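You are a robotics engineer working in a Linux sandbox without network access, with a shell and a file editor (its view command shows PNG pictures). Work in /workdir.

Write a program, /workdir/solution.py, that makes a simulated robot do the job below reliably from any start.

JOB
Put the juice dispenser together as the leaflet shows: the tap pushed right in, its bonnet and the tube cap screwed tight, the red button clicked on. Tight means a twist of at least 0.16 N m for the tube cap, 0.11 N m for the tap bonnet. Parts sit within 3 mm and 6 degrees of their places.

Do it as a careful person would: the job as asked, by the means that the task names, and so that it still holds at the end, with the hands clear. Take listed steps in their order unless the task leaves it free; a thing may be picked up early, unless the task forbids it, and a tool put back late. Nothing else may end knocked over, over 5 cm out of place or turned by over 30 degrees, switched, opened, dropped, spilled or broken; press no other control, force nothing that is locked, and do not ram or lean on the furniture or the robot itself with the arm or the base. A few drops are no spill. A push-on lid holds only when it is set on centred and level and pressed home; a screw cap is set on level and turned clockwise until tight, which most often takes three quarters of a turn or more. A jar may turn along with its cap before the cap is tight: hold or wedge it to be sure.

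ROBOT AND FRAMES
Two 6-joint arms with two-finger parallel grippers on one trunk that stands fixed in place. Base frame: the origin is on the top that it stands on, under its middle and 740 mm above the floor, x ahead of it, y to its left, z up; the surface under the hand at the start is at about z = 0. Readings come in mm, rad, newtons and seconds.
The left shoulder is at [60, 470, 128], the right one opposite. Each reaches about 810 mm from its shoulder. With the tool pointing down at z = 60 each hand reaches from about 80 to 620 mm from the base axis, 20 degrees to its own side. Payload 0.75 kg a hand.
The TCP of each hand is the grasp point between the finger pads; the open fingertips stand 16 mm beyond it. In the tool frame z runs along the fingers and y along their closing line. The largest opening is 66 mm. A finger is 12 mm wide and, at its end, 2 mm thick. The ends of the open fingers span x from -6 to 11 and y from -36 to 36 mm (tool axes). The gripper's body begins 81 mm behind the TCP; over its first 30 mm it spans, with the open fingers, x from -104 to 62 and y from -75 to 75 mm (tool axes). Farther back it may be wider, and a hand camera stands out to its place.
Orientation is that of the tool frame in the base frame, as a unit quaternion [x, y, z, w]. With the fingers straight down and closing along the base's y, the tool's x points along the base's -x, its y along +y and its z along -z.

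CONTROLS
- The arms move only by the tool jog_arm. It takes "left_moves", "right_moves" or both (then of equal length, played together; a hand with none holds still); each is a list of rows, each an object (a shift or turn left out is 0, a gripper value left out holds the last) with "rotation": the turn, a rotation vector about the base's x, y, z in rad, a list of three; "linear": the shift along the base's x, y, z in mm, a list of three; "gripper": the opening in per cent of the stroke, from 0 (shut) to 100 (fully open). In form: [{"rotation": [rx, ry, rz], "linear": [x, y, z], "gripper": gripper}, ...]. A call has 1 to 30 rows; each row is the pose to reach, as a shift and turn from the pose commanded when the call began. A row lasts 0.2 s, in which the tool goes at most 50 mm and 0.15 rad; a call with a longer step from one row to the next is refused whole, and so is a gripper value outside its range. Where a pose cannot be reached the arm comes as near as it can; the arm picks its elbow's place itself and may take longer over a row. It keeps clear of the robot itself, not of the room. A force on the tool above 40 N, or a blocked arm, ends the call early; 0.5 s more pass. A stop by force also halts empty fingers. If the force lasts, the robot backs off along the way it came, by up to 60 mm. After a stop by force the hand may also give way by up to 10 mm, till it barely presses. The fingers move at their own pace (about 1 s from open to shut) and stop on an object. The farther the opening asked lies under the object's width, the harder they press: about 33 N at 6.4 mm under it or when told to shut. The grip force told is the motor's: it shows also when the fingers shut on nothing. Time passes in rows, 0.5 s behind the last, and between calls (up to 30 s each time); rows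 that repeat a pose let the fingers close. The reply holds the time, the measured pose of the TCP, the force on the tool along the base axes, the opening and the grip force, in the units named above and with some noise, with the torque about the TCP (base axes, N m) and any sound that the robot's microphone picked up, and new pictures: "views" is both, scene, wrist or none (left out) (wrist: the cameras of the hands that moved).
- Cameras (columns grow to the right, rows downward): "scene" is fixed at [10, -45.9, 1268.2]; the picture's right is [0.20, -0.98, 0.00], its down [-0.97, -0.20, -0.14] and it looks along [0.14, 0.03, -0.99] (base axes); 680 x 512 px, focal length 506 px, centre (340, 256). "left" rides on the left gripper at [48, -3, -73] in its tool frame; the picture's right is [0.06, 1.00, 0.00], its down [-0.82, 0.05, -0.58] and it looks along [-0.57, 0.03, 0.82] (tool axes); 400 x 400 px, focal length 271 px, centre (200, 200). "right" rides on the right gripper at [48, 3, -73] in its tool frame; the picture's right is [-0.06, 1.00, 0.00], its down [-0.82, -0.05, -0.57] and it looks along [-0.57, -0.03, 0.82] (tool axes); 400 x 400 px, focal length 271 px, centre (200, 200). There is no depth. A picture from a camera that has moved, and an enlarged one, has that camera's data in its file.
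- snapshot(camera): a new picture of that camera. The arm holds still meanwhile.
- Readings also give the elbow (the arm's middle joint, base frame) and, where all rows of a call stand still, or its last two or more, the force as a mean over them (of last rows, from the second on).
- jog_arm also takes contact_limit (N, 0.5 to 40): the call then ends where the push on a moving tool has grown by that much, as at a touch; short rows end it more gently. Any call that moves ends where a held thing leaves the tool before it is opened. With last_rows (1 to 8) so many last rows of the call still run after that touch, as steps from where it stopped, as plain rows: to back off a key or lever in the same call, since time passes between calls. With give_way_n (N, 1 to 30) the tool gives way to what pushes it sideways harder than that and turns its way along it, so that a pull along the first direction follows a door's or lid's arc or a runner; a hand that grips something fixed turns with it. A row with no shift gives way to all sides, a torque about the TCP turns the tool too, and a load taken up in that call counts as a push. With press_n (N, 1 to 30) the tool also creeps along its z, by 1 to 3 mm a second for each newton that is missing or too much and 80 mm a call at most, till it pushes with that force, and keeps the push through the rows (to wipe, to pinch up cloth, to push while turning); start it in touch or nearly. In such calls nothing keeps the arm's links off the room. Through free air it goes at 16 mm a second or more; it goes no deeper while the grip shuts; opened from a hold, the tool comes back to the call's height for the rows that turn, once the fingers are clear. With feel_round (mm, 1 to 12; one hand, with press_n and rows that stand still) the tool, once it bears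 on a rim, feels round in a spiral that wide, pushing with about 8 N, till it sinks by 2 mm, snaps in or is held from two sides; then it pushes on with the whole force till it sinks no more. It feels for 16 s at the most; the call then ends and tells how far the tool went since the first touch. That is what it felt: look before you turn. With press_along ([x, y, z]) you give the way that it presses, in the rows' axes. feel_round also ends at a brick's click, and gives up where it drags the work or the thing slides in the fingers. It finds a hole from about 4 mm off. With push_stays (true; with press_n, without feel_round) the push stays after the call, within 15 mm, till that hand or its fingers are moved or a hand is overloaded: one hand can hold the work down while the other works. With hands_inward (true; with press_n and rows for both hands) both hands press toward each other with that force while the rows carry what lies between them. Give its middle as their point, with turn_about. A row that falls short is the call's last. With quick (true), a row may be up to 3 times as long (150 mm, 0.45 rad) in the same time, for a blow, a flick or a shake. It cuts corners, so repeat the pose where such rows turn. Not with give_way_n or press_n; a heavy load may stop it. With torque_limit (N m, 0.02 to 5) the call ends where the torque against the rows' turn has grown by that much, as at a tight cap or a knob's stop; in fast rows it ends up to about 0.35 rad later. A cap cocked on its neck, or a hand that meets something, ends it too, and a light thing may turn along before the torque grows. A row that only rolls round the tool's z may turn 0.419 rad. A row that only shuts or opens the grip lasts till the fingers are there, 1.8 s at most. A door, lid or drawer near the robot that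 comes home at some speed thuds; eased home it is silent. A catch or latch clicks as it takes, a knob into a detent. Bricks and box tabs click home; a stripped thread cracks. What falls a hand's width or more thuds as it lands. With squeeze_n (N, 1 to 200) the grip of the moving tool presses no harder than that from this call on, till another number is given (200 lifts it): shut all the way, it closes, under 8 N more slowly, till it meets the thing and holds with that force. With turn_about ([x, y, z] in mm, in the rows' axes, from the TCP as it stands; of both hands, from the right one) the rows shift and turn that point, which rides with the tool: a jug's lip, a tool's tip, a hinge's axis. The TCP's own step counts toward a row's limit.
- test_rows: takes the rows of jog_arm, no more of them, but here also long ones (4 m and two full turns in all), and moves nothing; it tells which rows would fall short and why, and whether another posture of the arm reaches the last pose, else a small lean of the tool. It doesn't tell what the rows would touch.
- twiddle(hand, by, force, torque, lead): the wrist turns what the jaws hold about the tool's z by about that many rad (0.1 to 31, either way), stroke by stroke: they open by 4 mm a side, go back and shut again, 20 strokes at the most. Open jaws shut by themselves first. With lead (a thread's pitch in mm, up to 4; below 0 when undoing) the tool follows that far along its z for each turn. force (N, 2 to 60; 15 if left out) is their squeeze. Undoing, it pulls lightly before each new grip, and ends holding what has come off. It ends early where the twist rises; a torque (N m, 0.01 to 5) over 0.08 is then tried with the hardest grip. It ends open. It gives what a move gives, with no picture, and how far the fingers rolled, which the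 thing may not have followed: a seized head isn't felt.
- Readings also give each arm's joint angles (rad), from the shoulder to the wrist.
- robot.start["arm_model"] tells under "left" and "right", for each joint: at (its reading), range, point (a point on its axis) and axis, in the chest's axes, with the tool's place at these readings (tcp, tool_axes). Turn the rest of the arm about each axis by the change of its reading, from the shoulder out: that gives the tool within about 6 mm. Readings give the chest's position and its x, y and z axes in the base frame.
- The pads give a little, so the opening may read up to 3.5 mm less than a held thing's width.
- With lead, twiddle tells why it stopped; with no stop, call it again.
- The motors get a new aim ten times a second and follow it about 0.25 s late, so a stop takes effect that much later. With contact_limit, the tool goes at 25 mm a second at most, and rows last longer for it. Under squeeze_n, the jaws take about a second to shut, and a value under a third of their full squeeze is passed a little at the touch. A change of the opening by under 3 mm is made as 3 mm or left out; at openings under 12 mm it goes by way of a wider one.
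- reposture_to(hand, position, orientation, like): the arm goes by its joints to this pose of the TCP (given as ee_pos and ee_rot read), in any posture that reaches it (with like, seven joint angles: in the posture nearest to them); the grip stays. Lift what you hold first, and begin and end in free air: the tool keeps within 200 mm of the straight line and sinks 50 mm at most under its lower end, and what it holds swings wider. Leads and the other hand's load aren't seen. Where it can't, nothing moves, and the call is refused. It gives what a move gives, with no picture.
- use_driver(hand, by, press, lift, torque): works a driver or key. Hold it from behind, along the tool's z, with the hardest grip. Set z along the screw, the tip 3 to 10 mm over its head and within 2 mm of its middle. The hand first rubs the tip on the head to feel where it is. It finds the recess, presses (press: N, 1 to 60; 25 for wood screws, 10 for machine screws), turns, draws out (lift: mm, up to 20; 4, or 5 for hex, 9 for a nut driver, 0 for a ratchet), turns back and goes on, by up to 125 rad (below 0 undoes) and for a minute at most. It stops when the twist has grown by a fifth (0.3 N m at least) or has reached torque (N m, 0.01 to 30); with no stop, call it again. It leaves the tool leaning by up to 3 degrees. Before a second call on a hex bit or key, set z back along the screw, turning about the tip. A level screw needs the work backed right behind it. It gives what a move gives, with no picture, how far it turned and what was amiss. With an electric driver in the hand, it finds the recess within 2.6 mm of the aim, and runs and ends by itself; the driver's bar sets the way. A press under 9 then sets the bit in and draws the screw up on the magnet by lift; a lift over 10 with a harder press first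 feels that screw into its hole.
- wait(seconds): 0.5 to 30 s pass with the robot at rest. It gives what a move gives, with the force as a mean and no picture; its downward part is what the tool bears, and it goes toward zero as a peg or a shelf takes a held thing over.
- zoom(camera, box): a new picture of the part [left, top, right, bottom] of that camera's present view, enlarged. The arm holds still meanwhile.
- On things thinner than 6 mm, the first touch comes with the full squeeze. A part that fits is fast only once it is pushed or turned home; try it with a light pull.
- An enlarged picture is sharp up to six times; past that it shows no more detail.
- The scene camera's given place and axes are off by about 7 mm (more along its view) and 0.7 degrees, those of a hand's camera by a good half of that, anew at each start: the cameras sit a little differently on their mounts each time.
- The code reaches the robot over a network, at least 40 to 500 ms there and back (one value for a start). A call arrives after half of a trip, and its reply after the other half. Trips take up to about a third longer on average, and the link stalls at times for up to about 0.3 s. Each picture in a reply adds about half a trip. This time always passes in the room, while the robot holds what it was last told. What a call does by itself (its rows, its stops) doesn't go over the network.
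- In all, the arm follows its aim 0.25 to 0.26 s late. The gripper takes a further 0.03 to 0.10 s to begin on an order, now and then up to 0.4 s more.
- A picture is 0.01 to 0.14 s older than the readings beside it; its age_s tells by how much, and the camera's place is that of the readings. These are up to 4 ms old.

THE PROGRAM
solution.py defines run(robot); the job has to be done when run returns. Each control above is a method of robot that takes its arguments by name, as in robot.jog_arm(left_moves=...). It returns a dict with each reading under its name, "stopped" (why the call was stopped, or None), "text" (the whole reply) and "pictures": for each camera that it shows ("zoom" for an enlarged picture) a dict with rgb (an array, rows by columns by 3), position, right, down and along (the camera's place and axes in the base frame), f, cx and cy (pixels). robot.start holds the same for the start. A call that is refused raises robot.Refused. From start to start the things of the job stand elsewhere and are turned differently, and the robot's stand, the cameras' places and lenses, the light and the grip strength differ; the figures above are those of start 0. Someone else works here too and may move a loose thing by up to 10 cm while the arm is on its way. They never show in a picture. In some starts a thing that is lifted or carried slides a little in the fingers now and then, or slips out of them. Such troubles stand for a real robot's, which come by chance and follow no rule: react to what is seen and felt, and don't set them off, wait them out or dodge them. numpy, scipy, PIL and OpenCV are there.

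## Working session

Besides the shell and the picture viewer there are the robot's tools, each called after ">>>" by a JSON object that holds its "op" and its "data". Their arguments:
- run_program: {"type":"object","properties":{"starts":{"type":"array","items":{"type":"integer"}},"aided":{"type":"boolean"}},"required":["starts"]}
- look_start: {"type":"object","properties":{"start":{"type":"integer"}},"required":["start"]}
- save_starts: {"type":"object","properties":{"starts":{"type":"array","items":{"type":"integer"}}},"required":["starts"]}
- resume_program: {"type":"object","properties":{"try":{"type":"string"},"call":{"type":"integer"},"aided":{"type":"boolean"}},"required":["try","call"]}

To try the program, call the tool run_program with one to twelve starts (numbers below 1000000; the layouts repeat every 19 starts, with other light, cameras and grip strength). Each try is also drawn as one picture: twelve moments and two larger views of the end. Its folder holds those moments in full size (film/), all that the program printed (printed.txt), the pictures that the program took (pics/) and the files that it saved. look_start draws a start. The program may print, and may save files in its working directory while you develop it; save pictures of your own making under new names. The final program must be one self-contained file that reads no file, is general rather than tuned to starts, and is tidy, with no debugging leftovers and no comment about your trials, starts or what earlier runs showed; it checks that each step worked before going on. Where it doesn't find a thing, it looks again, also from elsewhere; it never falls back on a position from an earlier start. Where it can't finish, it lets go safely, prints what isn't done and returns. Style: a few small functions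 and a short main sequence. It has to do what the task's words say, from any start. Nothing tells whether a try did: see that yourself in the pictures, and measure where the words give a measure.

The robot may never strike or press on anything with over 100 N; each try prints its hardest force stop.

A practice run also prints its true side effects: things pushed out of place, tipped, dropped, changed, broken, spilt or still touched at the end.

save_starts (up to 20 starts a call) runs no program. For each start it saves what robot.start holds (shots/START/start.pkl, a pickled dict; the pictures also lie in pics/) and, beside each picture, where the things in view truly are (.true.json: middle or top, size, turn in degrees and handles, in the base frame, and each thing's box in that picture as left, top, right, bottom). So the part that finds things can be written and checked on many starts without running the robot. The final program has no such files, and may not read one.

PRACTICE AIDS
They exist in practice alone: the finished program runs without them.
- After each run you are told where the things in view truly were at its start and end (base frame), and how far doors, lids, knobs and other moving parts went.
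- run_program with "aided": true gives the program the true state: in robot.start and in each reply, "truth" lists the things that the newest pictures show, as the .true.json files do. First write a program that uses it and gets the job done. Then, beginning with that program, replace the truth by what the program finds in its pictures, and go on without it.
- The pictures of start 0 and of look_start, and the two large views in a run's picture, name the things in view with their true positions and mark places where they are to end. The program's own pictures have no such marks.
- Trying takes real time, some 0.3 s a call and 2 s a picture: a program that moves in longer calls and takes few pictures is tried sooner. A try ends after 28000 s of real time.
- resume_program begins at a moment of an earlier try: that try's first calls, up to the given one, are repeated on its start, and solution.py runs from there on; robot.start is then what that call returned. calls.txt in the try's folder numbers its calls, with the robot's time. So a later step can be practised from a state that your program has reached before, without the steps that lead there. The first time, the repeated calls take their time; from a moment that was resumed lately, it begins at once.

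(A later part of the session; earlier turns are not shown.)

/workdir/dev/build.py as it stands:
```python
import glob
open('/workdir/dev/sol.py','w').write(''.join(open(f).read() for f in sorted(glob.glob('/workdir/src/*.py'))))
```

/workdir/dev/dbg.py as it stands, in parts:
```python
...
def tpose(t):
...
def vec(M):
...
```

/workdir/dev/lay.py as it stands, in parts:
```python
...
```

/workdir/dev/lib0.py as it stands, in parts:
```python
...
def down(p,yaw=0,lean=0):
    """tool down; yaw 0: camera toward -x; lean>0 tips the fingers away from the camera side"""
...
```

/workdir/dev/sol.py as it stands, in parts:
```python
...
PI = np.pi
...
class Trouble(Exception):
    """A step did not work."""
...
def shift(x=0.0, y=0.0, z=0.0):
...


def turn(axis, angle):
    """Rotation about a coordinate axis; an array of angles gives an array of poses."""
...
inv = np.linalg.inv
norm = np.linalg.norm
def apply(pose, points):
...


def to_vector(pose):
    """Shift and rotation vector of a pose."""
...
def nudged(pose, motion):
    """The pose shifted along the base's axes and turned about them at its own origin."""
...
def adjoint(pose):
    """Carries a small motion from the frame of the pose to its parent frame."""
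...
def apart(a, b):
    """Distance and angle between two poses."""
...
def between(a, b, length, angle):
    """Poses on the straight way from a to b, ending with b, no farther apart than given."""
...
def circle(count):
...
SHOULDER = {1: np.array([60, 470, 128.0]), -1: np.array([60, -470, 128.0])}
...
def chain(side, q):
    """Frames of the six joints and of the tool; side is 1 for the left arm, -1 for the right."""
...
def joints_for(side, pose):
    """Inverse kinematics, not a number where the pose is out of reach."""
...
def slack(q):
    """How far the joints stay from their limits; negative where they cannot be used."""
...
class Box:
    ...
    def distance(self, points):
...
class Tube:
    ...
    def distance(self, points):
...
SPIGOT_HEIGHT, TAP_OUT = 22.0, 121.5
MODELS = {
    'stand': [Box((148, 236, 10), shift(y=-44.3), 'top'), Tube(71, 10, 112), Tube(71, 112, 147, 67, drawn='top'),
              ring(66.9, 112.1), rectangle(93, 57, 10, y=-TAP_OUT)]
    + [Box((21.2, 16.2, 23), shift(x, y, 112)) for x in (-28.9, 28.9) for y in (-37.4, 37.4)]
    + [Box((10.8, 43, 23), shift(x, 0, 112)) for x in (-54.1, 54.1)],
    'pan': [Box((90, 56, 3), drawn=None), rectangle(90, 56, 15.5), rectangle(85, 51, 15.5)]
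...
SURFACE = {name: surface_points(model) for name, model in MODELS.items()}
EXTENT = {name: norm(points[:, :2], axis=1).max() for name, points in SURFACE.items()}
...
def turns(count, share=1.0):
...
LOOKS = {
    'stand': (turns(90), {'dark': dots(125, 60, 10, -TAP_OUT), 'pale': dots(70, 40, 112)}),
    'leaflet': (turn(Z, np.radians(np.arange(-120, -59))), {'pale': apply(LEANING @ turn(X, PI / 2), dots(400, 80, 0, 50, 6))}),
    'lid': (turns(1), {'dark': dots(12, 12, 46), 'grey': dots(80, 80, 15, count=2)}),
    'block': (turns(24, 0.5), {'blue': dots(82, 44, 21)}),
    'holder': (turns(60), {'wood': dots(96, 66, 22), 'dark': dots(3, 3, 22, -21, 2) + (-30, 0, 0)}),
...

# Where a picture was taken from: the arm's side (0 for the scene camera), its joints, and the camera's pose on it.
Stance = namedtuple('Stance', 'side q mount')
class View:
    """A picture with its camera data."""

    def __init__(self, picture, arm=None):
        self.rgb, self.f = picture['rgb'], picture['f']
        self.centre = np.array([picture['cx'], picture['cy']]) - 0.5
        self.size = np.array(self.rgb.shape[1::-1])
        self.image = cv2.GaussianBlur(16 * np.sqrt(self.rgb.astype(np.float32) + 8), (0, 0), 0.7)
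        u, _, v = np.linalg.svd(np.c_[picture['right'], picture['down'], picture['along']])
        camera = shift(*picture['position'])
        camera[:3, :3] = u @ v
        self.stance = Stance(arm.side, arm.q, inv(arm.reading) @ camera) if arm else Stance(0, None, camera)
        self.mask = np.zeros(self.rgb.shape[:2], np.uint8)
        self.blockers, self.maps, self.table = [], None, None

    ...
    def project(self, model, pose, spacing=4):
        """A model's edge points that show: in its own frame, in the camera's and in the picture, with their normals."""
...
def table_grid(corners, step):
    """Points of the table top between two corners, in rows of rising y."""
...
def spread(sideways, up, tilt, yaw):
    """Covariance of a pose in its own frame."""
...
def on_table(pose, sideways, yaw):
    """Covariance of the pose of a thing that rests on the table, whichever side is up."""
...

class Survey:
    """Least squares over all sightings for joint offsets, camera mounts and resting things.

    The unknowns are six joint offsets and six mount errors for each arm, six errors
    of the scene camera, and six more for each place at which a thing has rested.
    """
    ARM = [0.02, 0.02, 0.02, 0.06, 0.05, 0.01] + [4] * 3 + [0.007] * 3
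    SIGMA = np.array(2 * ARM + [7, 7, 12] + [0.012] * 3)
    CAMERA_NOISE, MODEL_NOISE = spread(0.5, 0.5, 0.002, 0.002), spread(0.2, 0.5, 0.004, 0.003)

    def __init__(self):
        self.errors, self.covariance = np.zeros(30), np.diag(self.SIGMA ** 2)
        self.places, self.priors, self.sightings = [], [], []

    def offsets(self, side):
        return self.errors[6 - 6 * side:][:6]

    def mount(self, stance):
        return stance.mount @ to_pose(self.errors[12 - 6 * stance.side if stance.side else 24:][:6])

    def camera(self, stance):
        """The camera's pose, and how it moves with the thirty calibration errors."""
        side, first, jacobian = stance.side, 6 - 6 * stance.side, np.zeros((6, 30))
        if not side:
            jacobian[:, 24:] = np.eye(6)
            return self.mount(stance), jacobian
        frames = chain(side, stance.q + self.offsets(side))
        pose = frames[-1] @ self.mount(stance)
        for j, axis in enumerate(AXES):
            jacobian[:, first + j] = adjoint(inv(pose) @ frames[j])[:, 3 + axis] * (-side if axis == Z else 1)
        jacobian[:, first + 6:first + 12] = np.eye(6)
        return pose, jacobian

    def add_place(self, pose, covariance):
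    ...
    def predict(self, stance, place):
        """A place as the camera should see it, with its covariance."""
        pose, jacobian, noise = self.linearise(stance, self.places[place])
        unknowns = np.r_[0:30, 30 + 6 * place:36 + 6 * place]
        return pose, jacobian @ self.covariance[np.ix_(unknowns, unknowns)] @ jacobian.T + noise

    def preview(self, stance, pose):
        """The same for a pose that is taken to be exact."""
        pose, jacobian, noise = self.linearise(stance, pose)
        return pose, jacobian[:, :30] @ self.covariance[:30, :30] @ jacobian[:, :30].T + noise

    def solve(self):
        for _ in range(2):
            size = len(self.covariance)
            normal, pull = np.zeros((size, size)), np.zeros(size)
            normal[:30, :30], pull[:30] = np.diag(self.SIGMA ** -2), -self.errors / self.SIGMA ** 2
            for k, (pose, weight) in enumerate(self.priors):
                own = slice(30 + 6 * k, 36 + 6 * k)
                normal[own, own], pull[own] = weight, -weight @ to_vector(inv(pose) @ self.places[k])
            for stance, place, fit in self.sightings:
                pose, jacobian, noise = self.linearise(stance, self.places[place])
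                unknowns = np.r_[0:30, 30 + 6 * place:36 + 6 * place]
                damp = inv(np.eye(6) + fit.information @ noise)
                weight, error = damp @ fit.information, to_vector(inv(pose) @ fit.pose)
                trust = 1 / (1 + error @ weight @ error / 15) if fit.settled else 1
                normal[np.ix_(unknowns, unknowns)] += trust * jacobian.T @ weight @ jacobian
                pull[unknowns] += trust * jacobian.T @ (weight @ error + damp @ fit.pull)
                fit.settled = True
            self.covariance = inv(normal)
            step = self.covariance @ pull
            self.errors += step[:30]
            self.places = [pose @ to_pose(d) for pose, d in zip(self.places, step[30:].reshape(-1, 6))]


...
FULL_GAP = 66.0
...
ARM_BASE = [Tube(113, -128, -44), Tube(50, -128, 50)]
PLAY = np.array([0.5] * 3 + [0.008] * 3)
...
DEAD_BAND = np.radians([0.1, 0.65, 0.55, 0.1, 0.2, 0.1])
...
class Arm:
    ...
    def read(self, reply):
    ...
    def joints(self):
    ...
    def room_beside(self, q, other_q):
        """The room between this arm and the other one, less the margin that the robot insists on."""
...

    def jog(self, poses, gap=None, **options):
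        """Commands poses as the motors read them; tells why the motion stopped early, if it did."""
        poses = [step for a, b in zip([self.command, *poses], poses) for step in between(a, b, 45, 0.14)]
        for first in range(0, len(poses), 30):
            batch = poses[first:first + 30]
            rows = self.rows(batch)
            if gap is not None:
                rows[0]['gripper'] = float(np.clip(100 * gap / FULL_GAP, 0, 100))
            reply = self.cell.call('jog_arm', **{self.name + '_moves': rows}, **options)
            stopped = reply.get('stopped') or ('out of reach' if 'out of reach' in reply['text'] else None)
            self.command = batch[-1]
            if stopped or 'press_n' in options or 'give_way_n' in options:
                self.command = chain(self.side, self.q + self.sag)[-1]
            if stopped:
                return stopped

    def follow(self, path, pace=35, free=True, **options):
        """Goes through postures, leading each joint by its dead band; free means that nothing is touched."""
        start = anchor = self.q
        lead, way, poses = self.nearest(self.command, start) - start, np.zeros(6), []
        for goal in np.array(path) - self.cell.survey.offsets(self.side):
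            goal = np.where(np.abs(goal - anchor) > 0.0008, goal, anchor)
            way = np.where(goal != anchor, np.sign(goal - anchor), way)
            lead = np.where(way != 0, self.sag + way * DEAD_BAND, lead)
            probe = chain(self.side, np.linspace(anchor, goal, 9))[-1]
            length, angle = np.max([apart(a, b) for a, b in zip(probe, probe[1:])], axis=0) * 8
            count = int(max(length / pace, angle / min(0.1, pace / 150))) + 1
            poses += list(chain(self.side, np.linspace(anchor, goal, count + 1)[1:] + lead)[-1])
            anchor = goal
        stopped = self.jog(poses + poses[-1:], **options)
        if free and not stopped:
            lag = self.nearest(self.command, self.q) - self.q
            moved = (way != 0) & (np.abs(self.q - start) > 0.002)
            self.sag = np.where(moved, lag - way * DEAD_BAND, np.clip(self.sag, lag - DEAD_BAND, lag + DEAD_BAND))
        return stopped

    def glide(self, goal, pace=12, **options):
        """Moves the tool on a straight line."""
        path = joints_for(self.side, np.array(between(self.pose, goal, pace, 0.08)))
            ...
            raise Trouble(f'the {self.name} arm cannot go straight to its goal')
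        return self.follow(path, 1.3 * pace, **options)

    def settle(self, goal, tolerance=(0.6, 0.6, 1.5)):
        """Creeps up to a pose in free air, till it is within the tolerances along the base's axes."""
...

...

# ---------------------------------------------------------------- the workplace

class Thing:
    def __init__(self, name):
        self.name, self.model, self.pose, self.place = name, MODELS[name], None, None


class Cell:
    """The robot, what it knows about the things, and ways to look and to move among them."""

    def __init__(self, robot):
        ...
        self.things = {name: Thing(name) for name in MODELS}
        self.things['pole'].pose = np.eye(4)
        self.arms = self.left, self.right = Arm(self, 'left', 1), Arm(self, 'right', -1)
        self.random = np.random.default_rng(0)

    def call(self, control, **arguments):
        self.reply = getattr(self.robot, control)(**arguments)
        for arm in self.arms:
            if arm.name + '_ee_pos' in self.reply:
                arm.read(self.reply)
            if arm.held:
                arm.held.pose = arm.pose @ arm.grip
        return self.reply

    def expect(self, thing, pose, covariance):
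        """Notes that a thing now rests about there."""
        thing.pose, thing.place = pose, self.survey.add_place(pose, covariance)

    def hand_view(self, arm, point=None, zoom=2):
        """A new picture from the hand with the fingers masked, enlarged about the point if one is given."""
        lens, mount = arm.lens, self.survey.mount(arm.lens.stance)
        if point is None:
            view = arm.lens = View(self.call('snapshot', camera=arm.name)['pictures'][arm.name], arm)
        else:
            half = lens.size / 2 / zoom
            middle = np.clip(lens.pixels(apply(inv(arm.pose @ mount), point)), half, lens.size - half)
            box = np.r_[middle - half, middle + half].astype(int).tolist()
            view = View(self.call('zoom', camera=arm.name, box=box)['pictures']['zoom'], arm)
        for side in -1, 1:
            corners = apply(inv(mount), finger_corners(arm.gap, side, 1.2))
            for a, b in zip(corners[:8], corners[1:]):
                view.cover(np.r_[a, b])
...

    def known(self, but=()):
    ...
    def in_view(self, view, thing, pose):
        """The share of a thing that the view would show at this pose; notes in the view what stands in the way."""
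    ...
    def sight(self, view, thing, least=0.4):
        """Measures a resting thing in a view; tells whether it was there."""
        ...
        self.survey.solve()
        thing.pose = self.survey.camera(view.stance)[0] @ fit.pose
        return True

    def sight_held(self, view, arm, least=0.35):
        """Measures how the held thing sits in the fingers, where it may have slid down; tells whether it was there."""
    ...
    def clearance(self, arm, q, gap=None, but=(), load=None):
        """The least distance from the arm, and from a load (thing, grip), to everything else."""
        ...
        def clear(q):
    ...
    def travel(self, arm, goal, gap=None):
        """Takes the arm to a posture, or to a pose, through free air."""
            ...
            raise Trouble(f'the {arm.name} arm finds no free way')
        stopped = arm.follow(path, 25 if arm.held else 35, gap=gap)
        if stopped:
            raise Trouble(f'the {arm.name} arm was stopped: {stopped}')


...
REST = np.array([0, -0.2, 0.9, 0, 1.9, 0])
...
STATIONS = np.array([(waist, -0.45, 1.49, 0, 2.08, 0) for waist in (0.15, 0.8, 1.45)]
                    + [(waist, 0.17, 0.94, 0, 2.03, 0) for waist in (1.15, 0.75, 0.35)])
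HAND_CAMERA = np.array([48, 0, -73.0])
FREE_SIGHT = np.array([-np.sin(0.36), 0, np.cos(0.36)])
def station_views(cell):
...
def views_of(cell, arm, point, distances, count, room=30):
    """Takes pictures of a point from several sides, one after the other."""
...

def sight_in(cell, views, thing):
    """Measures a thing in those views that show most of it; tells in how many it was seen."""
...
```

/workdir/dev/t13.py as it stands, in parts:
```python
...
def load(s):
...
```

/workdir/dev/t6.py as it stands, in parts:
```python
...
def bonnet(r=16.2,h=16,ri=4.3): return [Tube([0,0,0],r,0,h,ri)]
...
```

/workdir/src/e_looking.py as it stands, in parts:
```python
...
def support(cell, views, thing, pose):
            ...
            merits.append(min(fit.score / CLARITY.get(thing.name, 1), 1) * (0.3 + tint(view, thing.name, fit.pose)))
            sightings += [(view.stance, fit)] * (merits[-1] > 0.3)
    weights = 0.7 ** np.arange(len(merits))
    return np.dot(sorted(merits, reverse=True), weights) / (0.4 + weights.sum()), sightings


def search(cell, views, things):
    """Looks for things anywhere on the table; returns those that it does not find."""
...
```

View /workdir/pics/a.png

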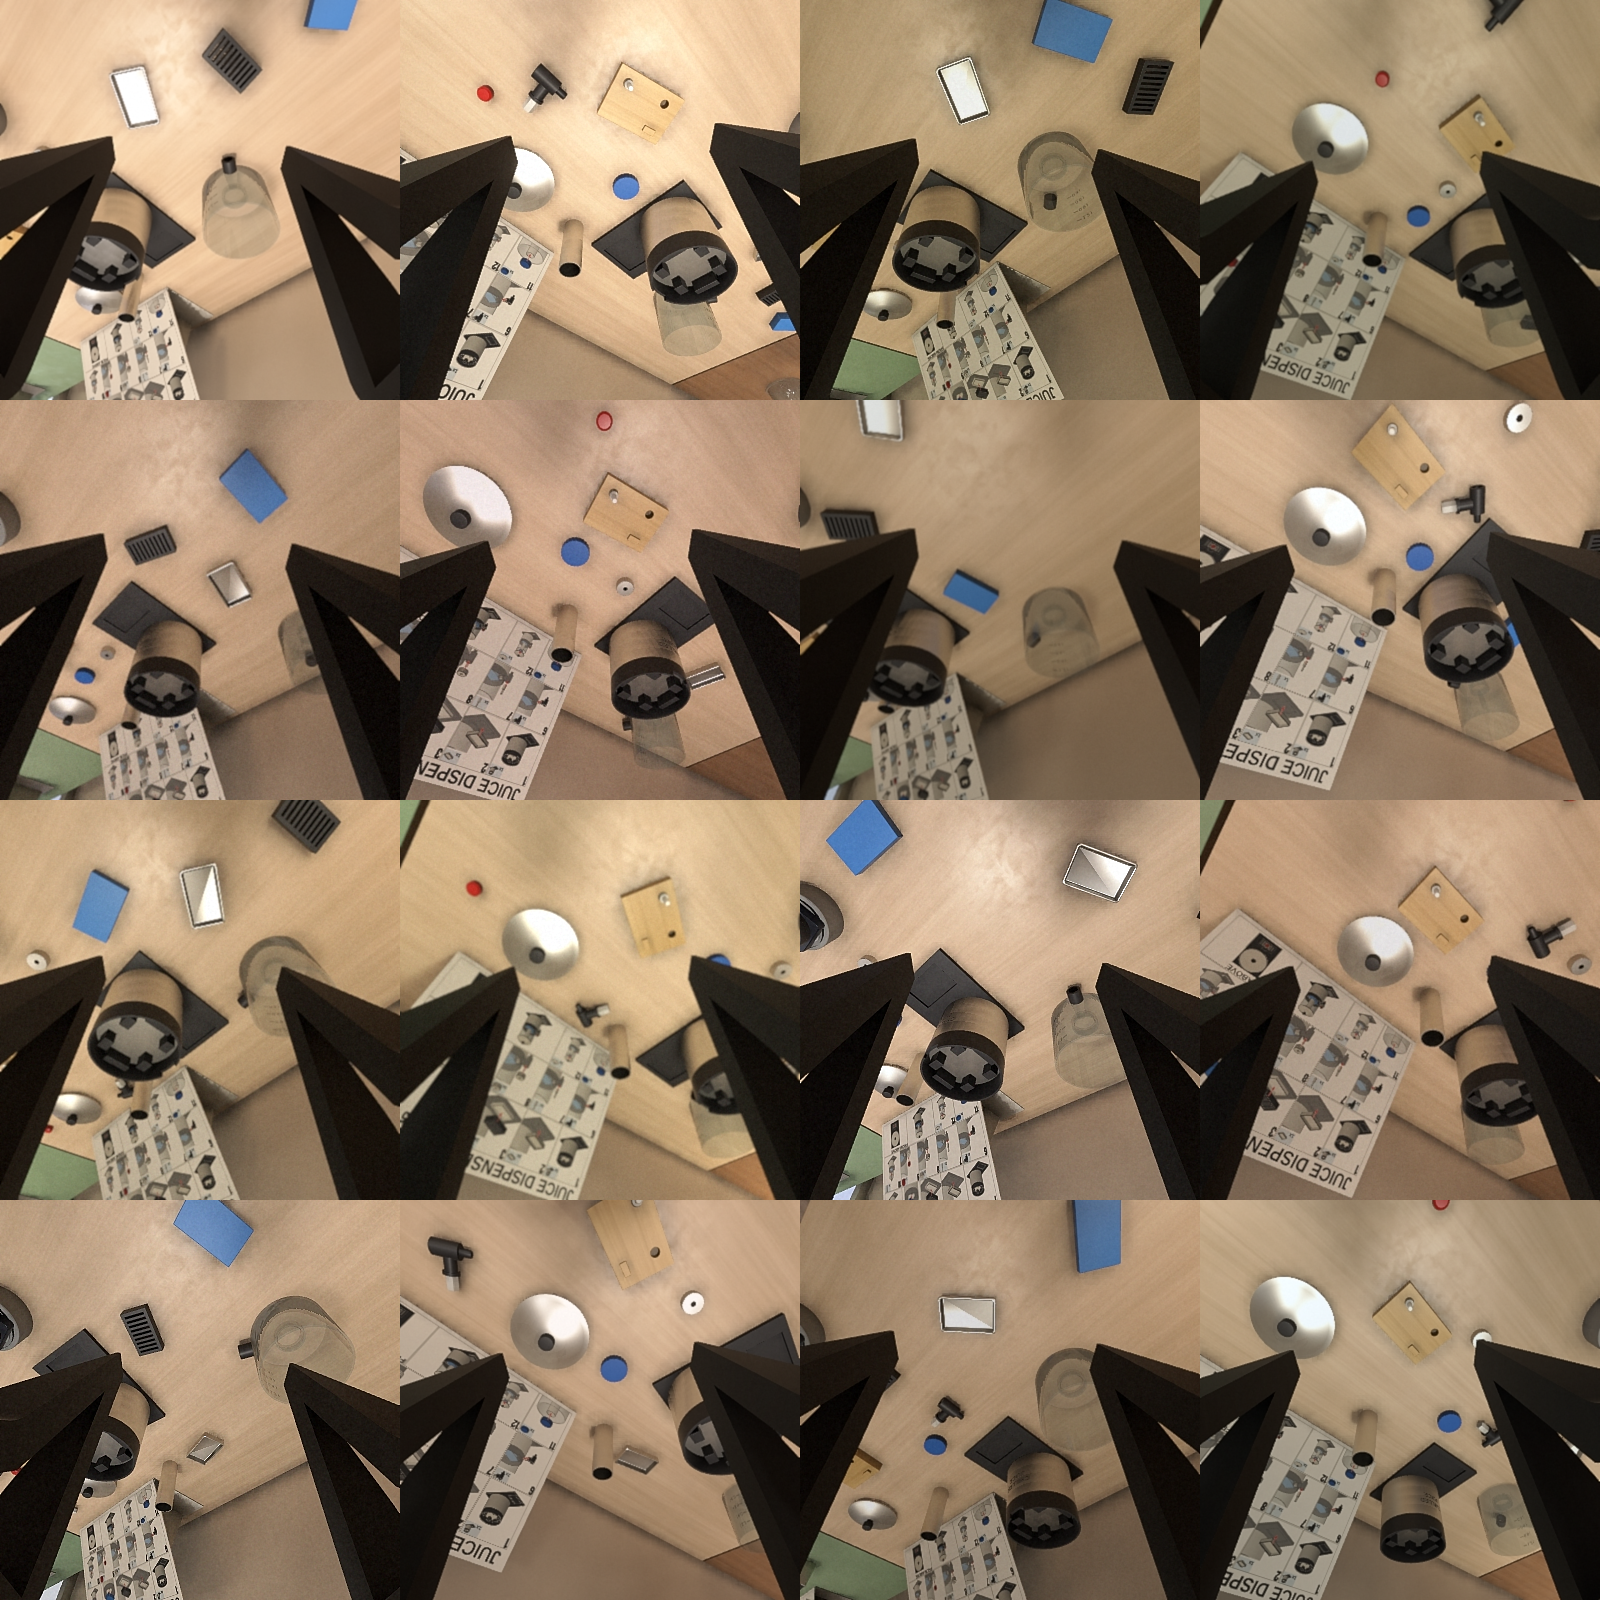

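```bash
cd /workdir; python3 - <<'E'
p='src/e_looking.py'; s=open(p).read()
s=s.replace('''            sightings += [(view.stance, fit)] * (merits[-1] > 0.3)
''','''            if merits[-1] > 0.3:
                sightings.append((view.stance, fit))
''')
open(p,'w').write(s)
E
cd dev; python3 build.py; cat > t14.py <<'E'
from t13 import *
for s in (38,40,42,47,50,53,54,55):
    c,d,V,D=load(s); T=c.things; t=time.time()
    search(c,V[int(sys.argv[1]):],[T['stand']]); print(s,[(round(float(r),2),*vec(inv(tpose(D['stand']))@P)[[0,1,5]].astype(int).tolist()) for _,r,P in M],'%.2f'%c.in_view(V[0],T['stand'],tpose(D['stand'])),len(c.survey.sightings),vec(inv(tpose(D['stand']))@T['stand'].pose)[[0,1,5]],'%.0fs'%(time.time()-t)); M.clear()
E
(python3 t14.py 0 > /tmp/a.txt 2>&1 &  python3 t14.py 1 > /tmp/b.txt 2>&1; wait); cat /tmp/a.txt /tmp/b.txt
```

```text
38 [(0.75, 10, 13, 0), (0.75, 0, -3, 0), (0.74, 18, -14, -3), (0.75, 7, -21, 0), (0.74, 7, 33, 3), (0.73, 27, 13, -7)] 0.99 9 [ 1.6  4.6 -0.9] 23s
40 [(0.64, 1, 6, 0), (0.63, -14, 12, 4), (0.64, 6, -7, 9), (0.63, 0, 25, 0), (0.63, 19, 5, -7), (0.28, 27, 28, -75)] 0.25 8 [ 1.4 -0.2 -0.3] 23s
42 [(0.51, 16, -6, 0), (0.5, -16, 14, 3), (0.5, 1, 15, -4), (0.5, -1, -6, 7), (0.5, 34, -13, -7), (0.22, 127, 141, -52)] 1.00 7 [-0.4  0.2  0.2] 21s
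47 [(0.68, 3, 14, 1), (0.68, -29, 0, 1), (0.35, 20, -7, -119), (0.63, -8, 32, 4), (0.67, -14, 14, 8), (0.58, 20, 6, -11)] 1.00 8 [0.6 8.2 0.7] 24s
50 [(0.67, -7, -17, 0), (0.66, -26, 1, 3), (0.67, 0, 22, -3), (0.67, 17, 3, 0), (0.67, 10, -24, -7), (0.67, -8, 6, 0)] 1.00 8 [1.1 3.  0.5] 23s
53 [(0.69, 6, 5, 2), (0.68, -14, 49, -2), (0.68, 12, 55, 2), (0.65, 16, 73, -2), (0.69, -10, -8, -2), (0.7, 24, 0, -10)] 1.00 9 [ 3.2 -4.1 -0.1] 24s
54 [(0.76, 1, -16, 3), (0.74, -32, 16, 3), (0.76, 18, 0, -1), (0.36, -27, 20, 107), (0.35, -2, -17, -77), (0.76, 19, -14, -5)] 1.00 7 [ 4.2  2.6 -0.4] 23s
55 [(0.53, 4, 13, 0), (0.52, 0, 29, 0), (0.52, -9, 32, 7), (0.5, -2, 49, 3), (0.53, 7, -4, 0), (0.52, -13, 14, 7)] 1.00 7 [ 1.5 -5.3  0.8] 19s
38 [(0.66, 0, -3, 0), (0.65, 18, -14, -3), (0.66, 7, -21, 0), (0.66, -17, -3, 3), (0.65, 22, 7, -3), (0.62, 43, -23, -7)] 0.99 8 [ 1.5  5.6 -0.9] 21s
40 [(0.63, -14, 12, 4), (0.64, 4, 0, -3), (0.64, 6, -7, 9), (0.28, 27, 28, -75), (0.28, 46, 34, -15), (0.57, -32, 13, 12)] 0.25 8 [ 0.2  1.8 -0.5] 21s
42 [(0.51, 16, -6, 0), (0.51, -16, 14, 3), (0.51, 1, 15, -4), (0.51, -1, -6, 7), (0.5, 34, -13, -7), (0.23, 127, 141, -52)] 1.00 6 [-2.4 -0.6  0.4] 19s
47 [(0.61, -29, 0, 1), (0.32, 20, -7, -119), (0.61, 3, 16, 4), (0.54, -22, 15, -3), (0.28, 2, 8, -99), (0.54, -47, -4, 8)] 1.00 8 [0.8 6.6 0.1] 22s
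50 [(0.56, -26, 1, 3), (0.57, -14, -13, 7), (0.57, 0, 22, -3), (0.58, 17, 3, 0), (0.58, -8, 6, 0), (0.5, -44, 1, 0)] 1.00 7 [1.6 2.2 0.5] 22s
53 [(0.64, -14, 49, -2), (0.64, 12, 55, 2), (0.61, 16, 73, -2), (0.65, -10, -8, -2), (0.62, -31, 47, 5), (0.65, -32, -4, -2)] 1.00 8 [ 2.7 -4.2  0. ] 20s
54 [(0.76, 1, -16, 3), (0.73, -32, 16, 3), (0.35, -27, 20, 107), (0.35, -2, -17, -77), (0.76, 19, -14, -5), (0.64, -51, 18, 10)] 0.99 6 [ 4.2  3.1 -0.5] 20s
55 [(0.46, 0, 29, 0), (0.44, -2, 49, 3), (0.23, 147, 6, -103), (0.27, 503, 46, -92), (0.2, 423, 38, 88), (0.23, 186, 11, -132)] 1.00 6 [ 0.5 -5.2  0.9] 17s
```

```bash
cd /workdir; grep -h "press\|button" runs/051_start16/log.txt | cut -c1-220 | head -40; grep -h "STOP: [^N]" runs/*/log.txt | cut -c1-260 | sort | uniq | head -8
```

```text
button [139.0, -3.0, 199.0] [190.0, 207.0] tilt 1 | tap [161.0, -8.0, 150.0] tilt 1 | tank [248.0, -28.0, 195.0] tilt 0
press 0 right at [134.2  -8.2 206.4] err [ 0.1  0.  -1.4  0.1  0.1  0. ] F [-1.   4.6  3.5] M [-0.19, -0.04, -0.08] gap 20.2
button [139.0, -3.0, 197.0] [189.0, 205.0] tilt 1 | tap [161.0, -8.0, 150.0] tilt 1 | tank [248.0, -28.0, 195.0] tilt 0
press 1 right at [134.5  -7.8 205.9] err [ 0.4  0.4 -1.9  0.2  0.1  0.1] F [-0.3  5.9  6.2] M [-0.22, 0.03, -0.05] gap 20.2
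button [139.0, -2.0, 197.0] [188.0, 205.0] tilt 1 | tap [161.0, -8.0, 150.0] tilt 1 | tank [248.0, -28.0, 195.0] tilt 0
press 2 right at [134.6  -7.5 205.6] err [ 0.6  0.7 -2.2  0.5  0.   0. ] F [0.2 6.2 9.8] M [-0.21, 0.0, -0.1] gap 20.2
button [139.0, -2.0, 197.0] [188.0, 205.0] tilt 1 | tap [161.0, -8.0, 150.0] tilt 1 | tank [248.0, -28.0, 195.0] tilt 0
press 3 right at [134.7  -8.  205.6] err [ 0.6  0.1 -2.3  0.9 -0.1  0.1] F [-0.9  5.9 10.2] M [-0.21, -0.04, -0.03] gap 20.2
button [140.0, -2.0, 197.0] [188.0, 205.0] tilt 2 | tap [161.0, -8.0, 150.0] tilt 1 | tank [248.0, -28.0, 195.0] tilt 0
press 4 right at [134.8  -8.2 205.5] err [ 0.7 -0.1 -2.4  1.2 -0.3  0. ] F [-0.3  5.4 11.7] M [-0.22, 0.0, -0.07] gap 20.2
button [140.0, -2.0, 196.0] [188.0, 205.0] tilt 2 | tap [161.0, -8.0, 150.0] tilt 1 | tank [248.0, -28.0, 195.0] tilt 0
press 5 right at [134.4  -7.5 205.6] err [ 0.3  0.6 -2.3  1.4 -0.3  0.2] F [-1.3  4.5 13.7] M [-0.21, -0.05, -0.12] gap 20.2
button [139.0, -2.0, 196.0] [188.0, 205.0] tilt 2 | tap [161.0, -8.0, 150.0] tilt 1 | tank [248.0, -28.0, 195.0] tilt 0
press 6 right at [134.9  -8.2 205.4] err [ 0.8 -0.  -2.5  1.6 -0.3  0.3] F [-0.1  3.5 13. ] M [-0.14, -0.03, -0.08] gap 20.2
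button [139.0, -2.0, 196.0] [188.0, 205.0] tilt 2 | tap [161.0, -8.0, 150.0] tilt 1 | tank [248.0, -28.0, 195.0] tilt 0
press 7 right at [134.3  -7.5 205.3] err [ 0.3  0.7 -2.6  1.8 -0.4  0.2] F [-0.5  4.1 13.6] M [-0.18, -0.02, -0.07] gap 20.2
button [139.0, -2.0, 196.0] [188.0, 205.0] tilt 2 | tap [161.0, -8.0, 150.0] tilt 1 | tank [248.0, -28.0, 195.0] tilt 0
press 8 right at [134.4  -7.5 205.2] err [ 0.4  0.7 -2.6  1.9 -0.5  0.1] F [-0.5  3.8 15.3] M [-0.17, -0.04, -0.08] gap 20.2
button [139.0, -2.0, 196.0] [188.0, 205.0] tilt 3 | tap [161.0, -8.0, 150.0] tilt 2 | tank [248.0, -28.0, 195.0] tilt 0
press 9 right at [134.5  -7.5 205. ] err [ 0.4  0.7 -2.8  2.3 -0.5  0.2] F [-0.5  2.7 17.2] M [-0.19, -0.05, -0.1] gap 20.2
button [139.0, -2.0, 196.0] [187.0, 205.0] tilt 3 | tap [161.0, -8.0, 150.0] tilt 2 | tank [248.0, -28.0, 195.0] tilt 0
press 10 right at [134.5  -7.5 204.8] err [ 0.4  0.7 -3.   2.6 -0.5  0.2] F [-0.6  2.4 18.3] M [-0.16, -0.05, -0.06] gap 20.2
button [139.0, -2.0, 196.0] [187.0, 205.0] tilt 3 | tap [161.0, -8.0, 150.0] tilt 2 | tank [248.0, -28.0, 195.0] tilt 0
press 11 right at [134.5  -7.6 204.7] err [ 0.4  0.6 -3.1  2.8 -0.6  0.2] F [-0.4  3.5 19.6] M [-0.14, -0.06, -0.05] gap 20.2
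button [139.0, -2.0, 196.0] [187.0, 205.0] tilt 3 | tap [161.0, -8.0, 150.0] tilt 2 | tank [248.0, -28.0, 195.0] tilt 0
press 12 right at [134.6  -8.  204.1] err [ 0.6  0.2 -3.7  3.  -0.8  0.2] F [-1.4  1.6 20.8] M [-0.21, -0.09, -0.1] gap 20.2
button [139.0, -2.0, 195.0] [187.0, 204.0] tilt 3 | tap [161.0, -8.0, 150.0] tilt 2 | tank [248.0, -28.0, 195.0] tilt 0
press 13 right at [134.7  -8.1 204. ] err [ 0.6  0.1 -3.8  3.2 -0.9  0.3] F [-1.6  3.3 22.7] M [-0.19, -0.06, -0.09] gap 20.2
button [139.0, -2.0, 195.0] [187.0, 204.0] tilt 3 | tap [161.0, -8.0, 150.0] tilt 2 | tank [248.0, -28.0, 195.0] tilt 0
CHECKPOINT pressed call 648
  #59 t=135 jog_arm {} STOP: stopped in row 3 (right hand): the force on the tool passed its limit at 56 N (the readings are from after the stop); the commanded pose is now the measured one | stops so far: 1, the hardest at 56 N / stopped in row 3 (right hand)
  #60 t=137 jog_arm {} STOP: stopped in row 3 (right hand): the force on the tool passed its limit at 47 N (the readings are from after the stop); the commanded pose is now the measured one | stops so far: 2, the hardest at 56 N / stopped in row 3 (right hand)
  #63 t=141 jog_arm {} STOP: stopped in row 2 (right hand): the force on the tool passed its limit at 48 N (the readings are from after the stop); the commanded pose is now the measured one | stops so far: 3, the hardest at 56 N / stopped in row 2 (right hand)
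  #64 t=142 jog_arm {} STOP: stopped in row 3 (right hand): the force on the tool passed its limit at 40 N (the readings are from after the stop); the commanded pose is now the measured one | stops so far: 4, the hardest at 56 N / stopped in row 3 (right hand)
  #65 t=144 jog_arm {} STOP: stopped in row 3 (right hand): the force on the tool passed its limit at 47 N (the readings are from after the stop); the commanded pose is now the measured one | stops so far: 5, the hardest at 56 N / stopped in row 3 (right hand)
  #66 t=145 jog_arm {} STOP: stopped in row 3 (right hand): the force on the tool passed its limit at 47 N (the readings are from after the stop); the commanded pose is now the measured one | stops so far: 6, the hardest at 56 N / stopped in row 3 (right hand)
  #68 t=148 jog_arm {} STOP: stopped in row 3 (right hand): the force on the tool passed its limit at 41 N (the readings are from after the stop); the commanded pose is now the measured one | stops so far: 7, the hardest at 56 N / stopped in row 3 (right hand)
  #70 t=151 jog_arm {} STOP: stopped in row 2 (right hand): the force on the tool passed its limit at 51 N (the readings are from after the stop); the commanded pose is now the measured one | stops so far: 8, the hardest at 56 N / stopped in row 2 (right hand)
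```

```bash
cd /workdir; python3 - <<'E'
p='src/c_vision.py'; s=open(p).read()
s=s.replace("# Where a picture was taken from: the arm's side (0 for the scene camera), its joints, and the camera's pose on it.","# Where a picture was taken from: the arm's side, its joints, and the camera's pose in the tool frame.")
s=s.replace('''    """A picture with its camera data."""

    def __init__(self, picture, arm=None):''','''    """A picture from a hand's camera."""

    def __init__(self, picture, arm):''')
s=s.replace("Stance(arm.side, arm.q, inv(arm.reading) @ camera) if arm else Stance(0, None, camera)","Stance(arm.side, arm.q, inv(arm.reading) @ camera)")
s=s.replace('''        self.rgb, self.f = picture['rgb'], picture['f']
''','''        self.rgb, self.f = picture['rgb'], picture['f']
''')
s=s.replace('''    The unknowns are six joint offsets and six mount errors for each arm, six errors
    of the scene camera, and six more for each place at which a thing has rested.
    """
    ARM = [0.02, 0.02, 0.02, 0.06, 0.05, 0.01] + [4] * 3 + [0.007] * 3
    SIGMA = np.array(2 * ARM + [7, 7, 12] + [0.012] * 3)
''','''    The unknowns are six joint offsets and six mount errors for each arm,
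    and six more for each place at which a thing has rested.
    """
    SIGMA = np.array(2 * ([0.02, 0.02, 0.02, 0.06, 0.05, 0.01] + [4] * 3 + [0.007] * 3))
''')
a=s.index('class Survey'); t=s[a:]
t=t.replace("self.errors[12 - 6 * stance.side if stance.side else 24:][:6]","self.errors[12 - 6 * stance.side:][:6]")
t=t.replace('''        if not side:
            jacobian[:, 24:] = np.eye(6)
            return self.mount(stance), jacobian
''','').replace('with the thirty calibration errors','with the calibration errors')
t=t.replace('30 + 6 * place:36 + 6 * place','24 + 6 * place:30 + 6 * place').replace('slice(30 + 6 * k, 36 + 6 * k)','slice(24 + 6 * k, 30 + 6 * k)')
t=t.replace('np.zeros(30)','np.zeros(24)').replace('(6, 30)','(6, 24)').replace('np.r_[0:30,','np.r_[0:24,').replace('[:30, :30]','[:24, :24]').replace('[:30]','[:24]').replace(':, :30]',':, :24]').replace('step[30:]','step[24:]')
open(p,'w').write(s[:a]+t)

p='src/d_robot.py'; s=open(p).read()
a=s.index('    def jog('); b=s.index('    def follow(')
s=s[:a]+'''    def jog(self, poses, gap=None):
        """Commands poses as the motors read them; tells whether they were all within reach."""
        poses = [step for a, b in zip([self.command, *poses], poses) for step in between(a, b, 45, 0.14)]
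        for first in range(0, len(poses), 30):
            batch = poses[first:first + 30]
            rows = self.rows(batch)
            if gap is not None:
                rows[0]['gripper'] = float(np.clip(100 * gap / FULL_GAP, 0, 100))
            reply = self.cell.call('jog_arm', **{self.name + '_moves': rows})
            if reply.get('stopped') or 'out of reach' in reply['text']:
                self.command = chain(self.side, self.q + self.sag)[-1]
                if reply.get('stopped'):
                    raise Trouble(reply['stopped'])
                return False
            self.command = batch[-1]
        return True

'''+s[b:]
s=s.replace('def follow(self, path, pace=35, free=True, **options):','def follow(self, path, pace=35, free=True, gap=None):')
s=s.replace('''        stopped = self.jog(poses + poses[-1:], **options)
        if free and not stopped:
''','''        if self.jog(poses + poses[-1:], gap) and free:
''').replace('''lag + DEAD_BAND))
        return stopped
''','''lag + DEAD_BAND))
''')
s=s.replace('def glide(self, goal, pace=12, **options):','def glide(self, goal, pace=12, free=True):').replace('return self.follow(path, 1.3 * pace, **options)','self.follow(path, 1.3 * pace, free)')
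a=s.index('    def settle('); b=s.index('# ---------------------------------------------------------------- the workplace')
s=s[:a]+'''    def error(self, goal):
        """The shift and the turn, about the base's axes, that would take the tool to the goal."""
        return np.r_[goal[:3, 3] - self.pose[:3, 3], to_vector(goal @ inv(self.pose))[3:]]

    def settle(self, goal, tolerance=(0.6, 0.6, 1.5)):
        """Creeps up to a pose in free air, till it is within the tolerances along the base's axes."""
        for attempt in range(12):
            error = self.error(goal)
            if (np.abs(error) < np.r_[tolerance, [0.012] * 3] * (1 + attempt / 10)).all():
                break
            if not self.jog([nudged(self.command, 0.65 * error)]):
                break

    def push(self, goal, way, force, beyond=4.0, step=3.0):
        """Presses on along the line through the goal till the force is met, something snaps or the goal is well passed."""
        for _ in range(60):
            error = self.error(goal)
            short = error[:3] @ way
            if -self.force @ way > force or short < -beyond or self.cell.snapped:
                break
            error[:3] -= short * way
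            command = nudged(self.command, 0.6 * (error - error.clip(-PLAY, PLAY)) + np.r_[step * way, 0, 0, 0])
            if not self.jog([command, command]):
                break

    def bear(self, last, goal, force=None):
        """Takes what is gripped from one pose to the next, pressing along the tool if a force is given."""
        error, axis = self.error(last).reshape(2, 3), goal[:3, Z]
        deeper = error[0] @ axis
        error = 0.5 * (error - np.outer(error @ axis, axis))
        if force:
            error[0] += axis * np.clip(min(0.2 * (force + self.force @ axis), deeper + 9), -2, 2)
        self.jog([nudged(self.command, error.ravel()) @ inv(last) @ goal] * 3)

    def twist(self, readings=1):
        """The torque against turning clockwise, as a mean of so many readings."""
        moments = [self.moment]
        while len(moments) < readings:
            self.cell.call('wait', seconds=0.5)
            moments.append(self.moment)
        return -np.mean(moments, axis=0) @ self.pose[:3, Z]

    def relax(self):
        """Takes the strain off the joints without moving."""
        self.jog(between(self.command, chain(self.side, self.q + self.sag)[-1], 6, 0.03))

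    def set_gap(self, gap):
        self.jog([self.command], gap)


'''+s[b:]
s=s.replace('''class Thing:
    def __init__(self, name):
        self.name, self.model, self.pose, self.place = name, MODELS[name], None, None
''','''class Thing:
    """A thing with its pose, its place in the survey, and the thing that it sits in."""

    def __init__(self, name):
        self.name, self.model = name, MODELS[name]
        self.pose = self.place = self.base = None
''')
s=s.replace('''        self.things['pole'].pose = np.eye(4)
''','''        self.things['pole'].pose = self.things['clutter'].pose = np.eye(4)
''').replace('''        self.random = np.random.default_rng(0)
''','''        self.random, self.snapped = np.random.default_rng(0), False
''')
a=s.index('    def call('); b=s.index('    def hand_view(')
s=s[:a]+'''    def call(self, control, **arguments):
        try:
            reply = getattr(self.robot, control)(**arguments)
        except self.robot.Refused as refusal:
            raise Trouble(f'refused: {refusal}') from None
        for arm in self.arms:
            if arm.name + '_ee_pos' in reply:
                arm.read(reply)
            if arm.held:
                arm.held.pose = arm.pose @ arm.grip
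        self.snapped = 'snap' in reply['text'].partition('heard')[2]
        return reply

    def put(self, thing, pose):
        """Notes a thing's new pose; what sits in it goes along."""
        for other in self.things.values():
            if other.base is thing and thing.pose is not None:
                self.put(other, pose @ inv(thing.pose) @ other.pose)
        thing.pose = pose

    def expect(self, thing, pose, covariance):
        """Notes that a thing now rests about there."""
        self.put(thing, pose)
        thing.place = self.survey.add_place(pose, covariance)

'''+s[b:]
s=s.replace("        thing.pose = self.survey.camera(view.stance)[0] @ fit.pose\n","        self.put(thing, self.survey.camera(view.stance)[0] @ fit.pose)\n")
s=s.replace('''        stopped = arm.follow(path, 25 if arm.held else 35, gap=gap)
        if stopped:
            raise Trouble(f'the {arm.name} arm was stopped: {stopped}')''','''        arm.follow(path, 25 if arm.held else 35, gap=gap)
''')
open(p,'w').write(s.rstrip('\n')+'\n')

p='src/e_looking.py'; s=open(p).read()
s=s.replace("(waist, 0.17, 0.94, 0, 2.03, 0)","(waist, 0.21, 0.98, 0, 1.95, 0)")
s=s[:s.index('def sight_in(')]+'''def find(cell, thing):
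    """Looks for a thing that is not where it was: first around there, then all over the table."""
    thing.base, views = None, []
    if thing.pose is not None:
        point = thing.pose[:3, 3] * (1, 1, 0)
        arm = min(cell.arms, key=lambda arm: norm(point - SHOULDER[arm.side]))
        views = list(views_of(cell, arm, point, (300, 400), 4))
        cell.travel(arm, REST)
    for _ in range(2):
        if views and not search(cell, views, [thing]):
            return
        views += station_views(cell)
    if search(cell, views, [thing]):
        raise Trouble(f'the {thing.name} is nowhere to be seen')


def calibrate(cell, arm):
    """Measures the stand, and the clearest things around it, from very different postures."""
    things, seen = cell.things, 0
    for view in views_of(cell, arm, apply(things['stand'].pose, np.array([0, -20, 100])), (260, 380), 6, 39):
        seen += cell.sight(view, things['stand'])
        for thing in (things[name] for name in ('block', 'grid', 'cap', 'lid')):
            if thing.pose is not None and cell.in_view(view, thing, thing.pose) > 0.8:
                cell.sight(view, thing, 0.55)
    cell.travel(arm, REST)
    if seen < 3:
        raise Trouble(f'the {arm.name} hand does not see the stand')


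def look_around(cell):
    """Finds the stand and the parts, and calibrates both arms."""
    things = cell.things
    for arm in cell.arms:
        arm.follow([np.r_[arm.joints[0], REST[1:]], REST], gap=FULL_GAP)
    views = station_views(cell)
    for name in 'stand', 'leaflet':
        search(cell, views, [things[name]])
    if things['stand'].pose is None:
        find(cell, things['stand'])
    for arm in cell.arms:
        calibrate(cell, arm)
    missing = search(cell, views, [things[name] for name in list(LOOKS)[2:]])
    for point in table_grid([(150, -300), (500, 301)], 300).reshape(-1, 3):
        if missing:
            arm = cell.left if point[Y] > 0 else cell.right
            views += views_of(cell, arm, point, (300, 380), 2)
            cell.travel(arm, REST)
            missing = search(cell, views, missing)
    if missing:
        raise Trouble('not found: ' + ', '.join(thing.name for thing in missing))
    things['clutter'].pose = None
    cell.expect(things['plunger'], things['holder'].pose @ shift(35, -21, 10), spread(3, 0.5, 0.02, 0.01))
    things['plunger'].base = things['holder']
'''
open(p,'w').write(s)
E
cat > src/f_handling.py <<'E'


# ---------------------------------------------------------------- picking up and putting down

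UP = np.array([0, 0, 1.0])


def from_above(z, tilts, x=2.0):
    """Tool poses that close along y on a point at this height, leaning by the given angles."""
    return np.array([shift(z=z) @ turn(Y, PI + tilt) @ shift(-x, 0, -10) for tilt in tilts])


# A part's width in the fingers, the tool poses that grasp it, and the turns that leave it the same.
Handle = namedtuple('Handle', 'width grasps turns')
TILTS = np.radians([0, 8, -8, 16, -16, 24, -24, 32, -32, 40, -40])
HANDLES = {
    'pan': Handle(56, np.concatenate([shift(x) @ from_above(12.5, TILTS) for x in (0, 20, -20, 32, -32)]), turns(2)),
    'grid': Handle(46, np.concatenate([shift(x) @ from_above(20.5, TILTS) for x in (0, 20, -20, 30, -30)]), turns(2)),
    'block': Handle(56, np.concatenate([shift(x) @ from_above(15, TILTS) for x in (0, 5, -5)]), turns(2)),
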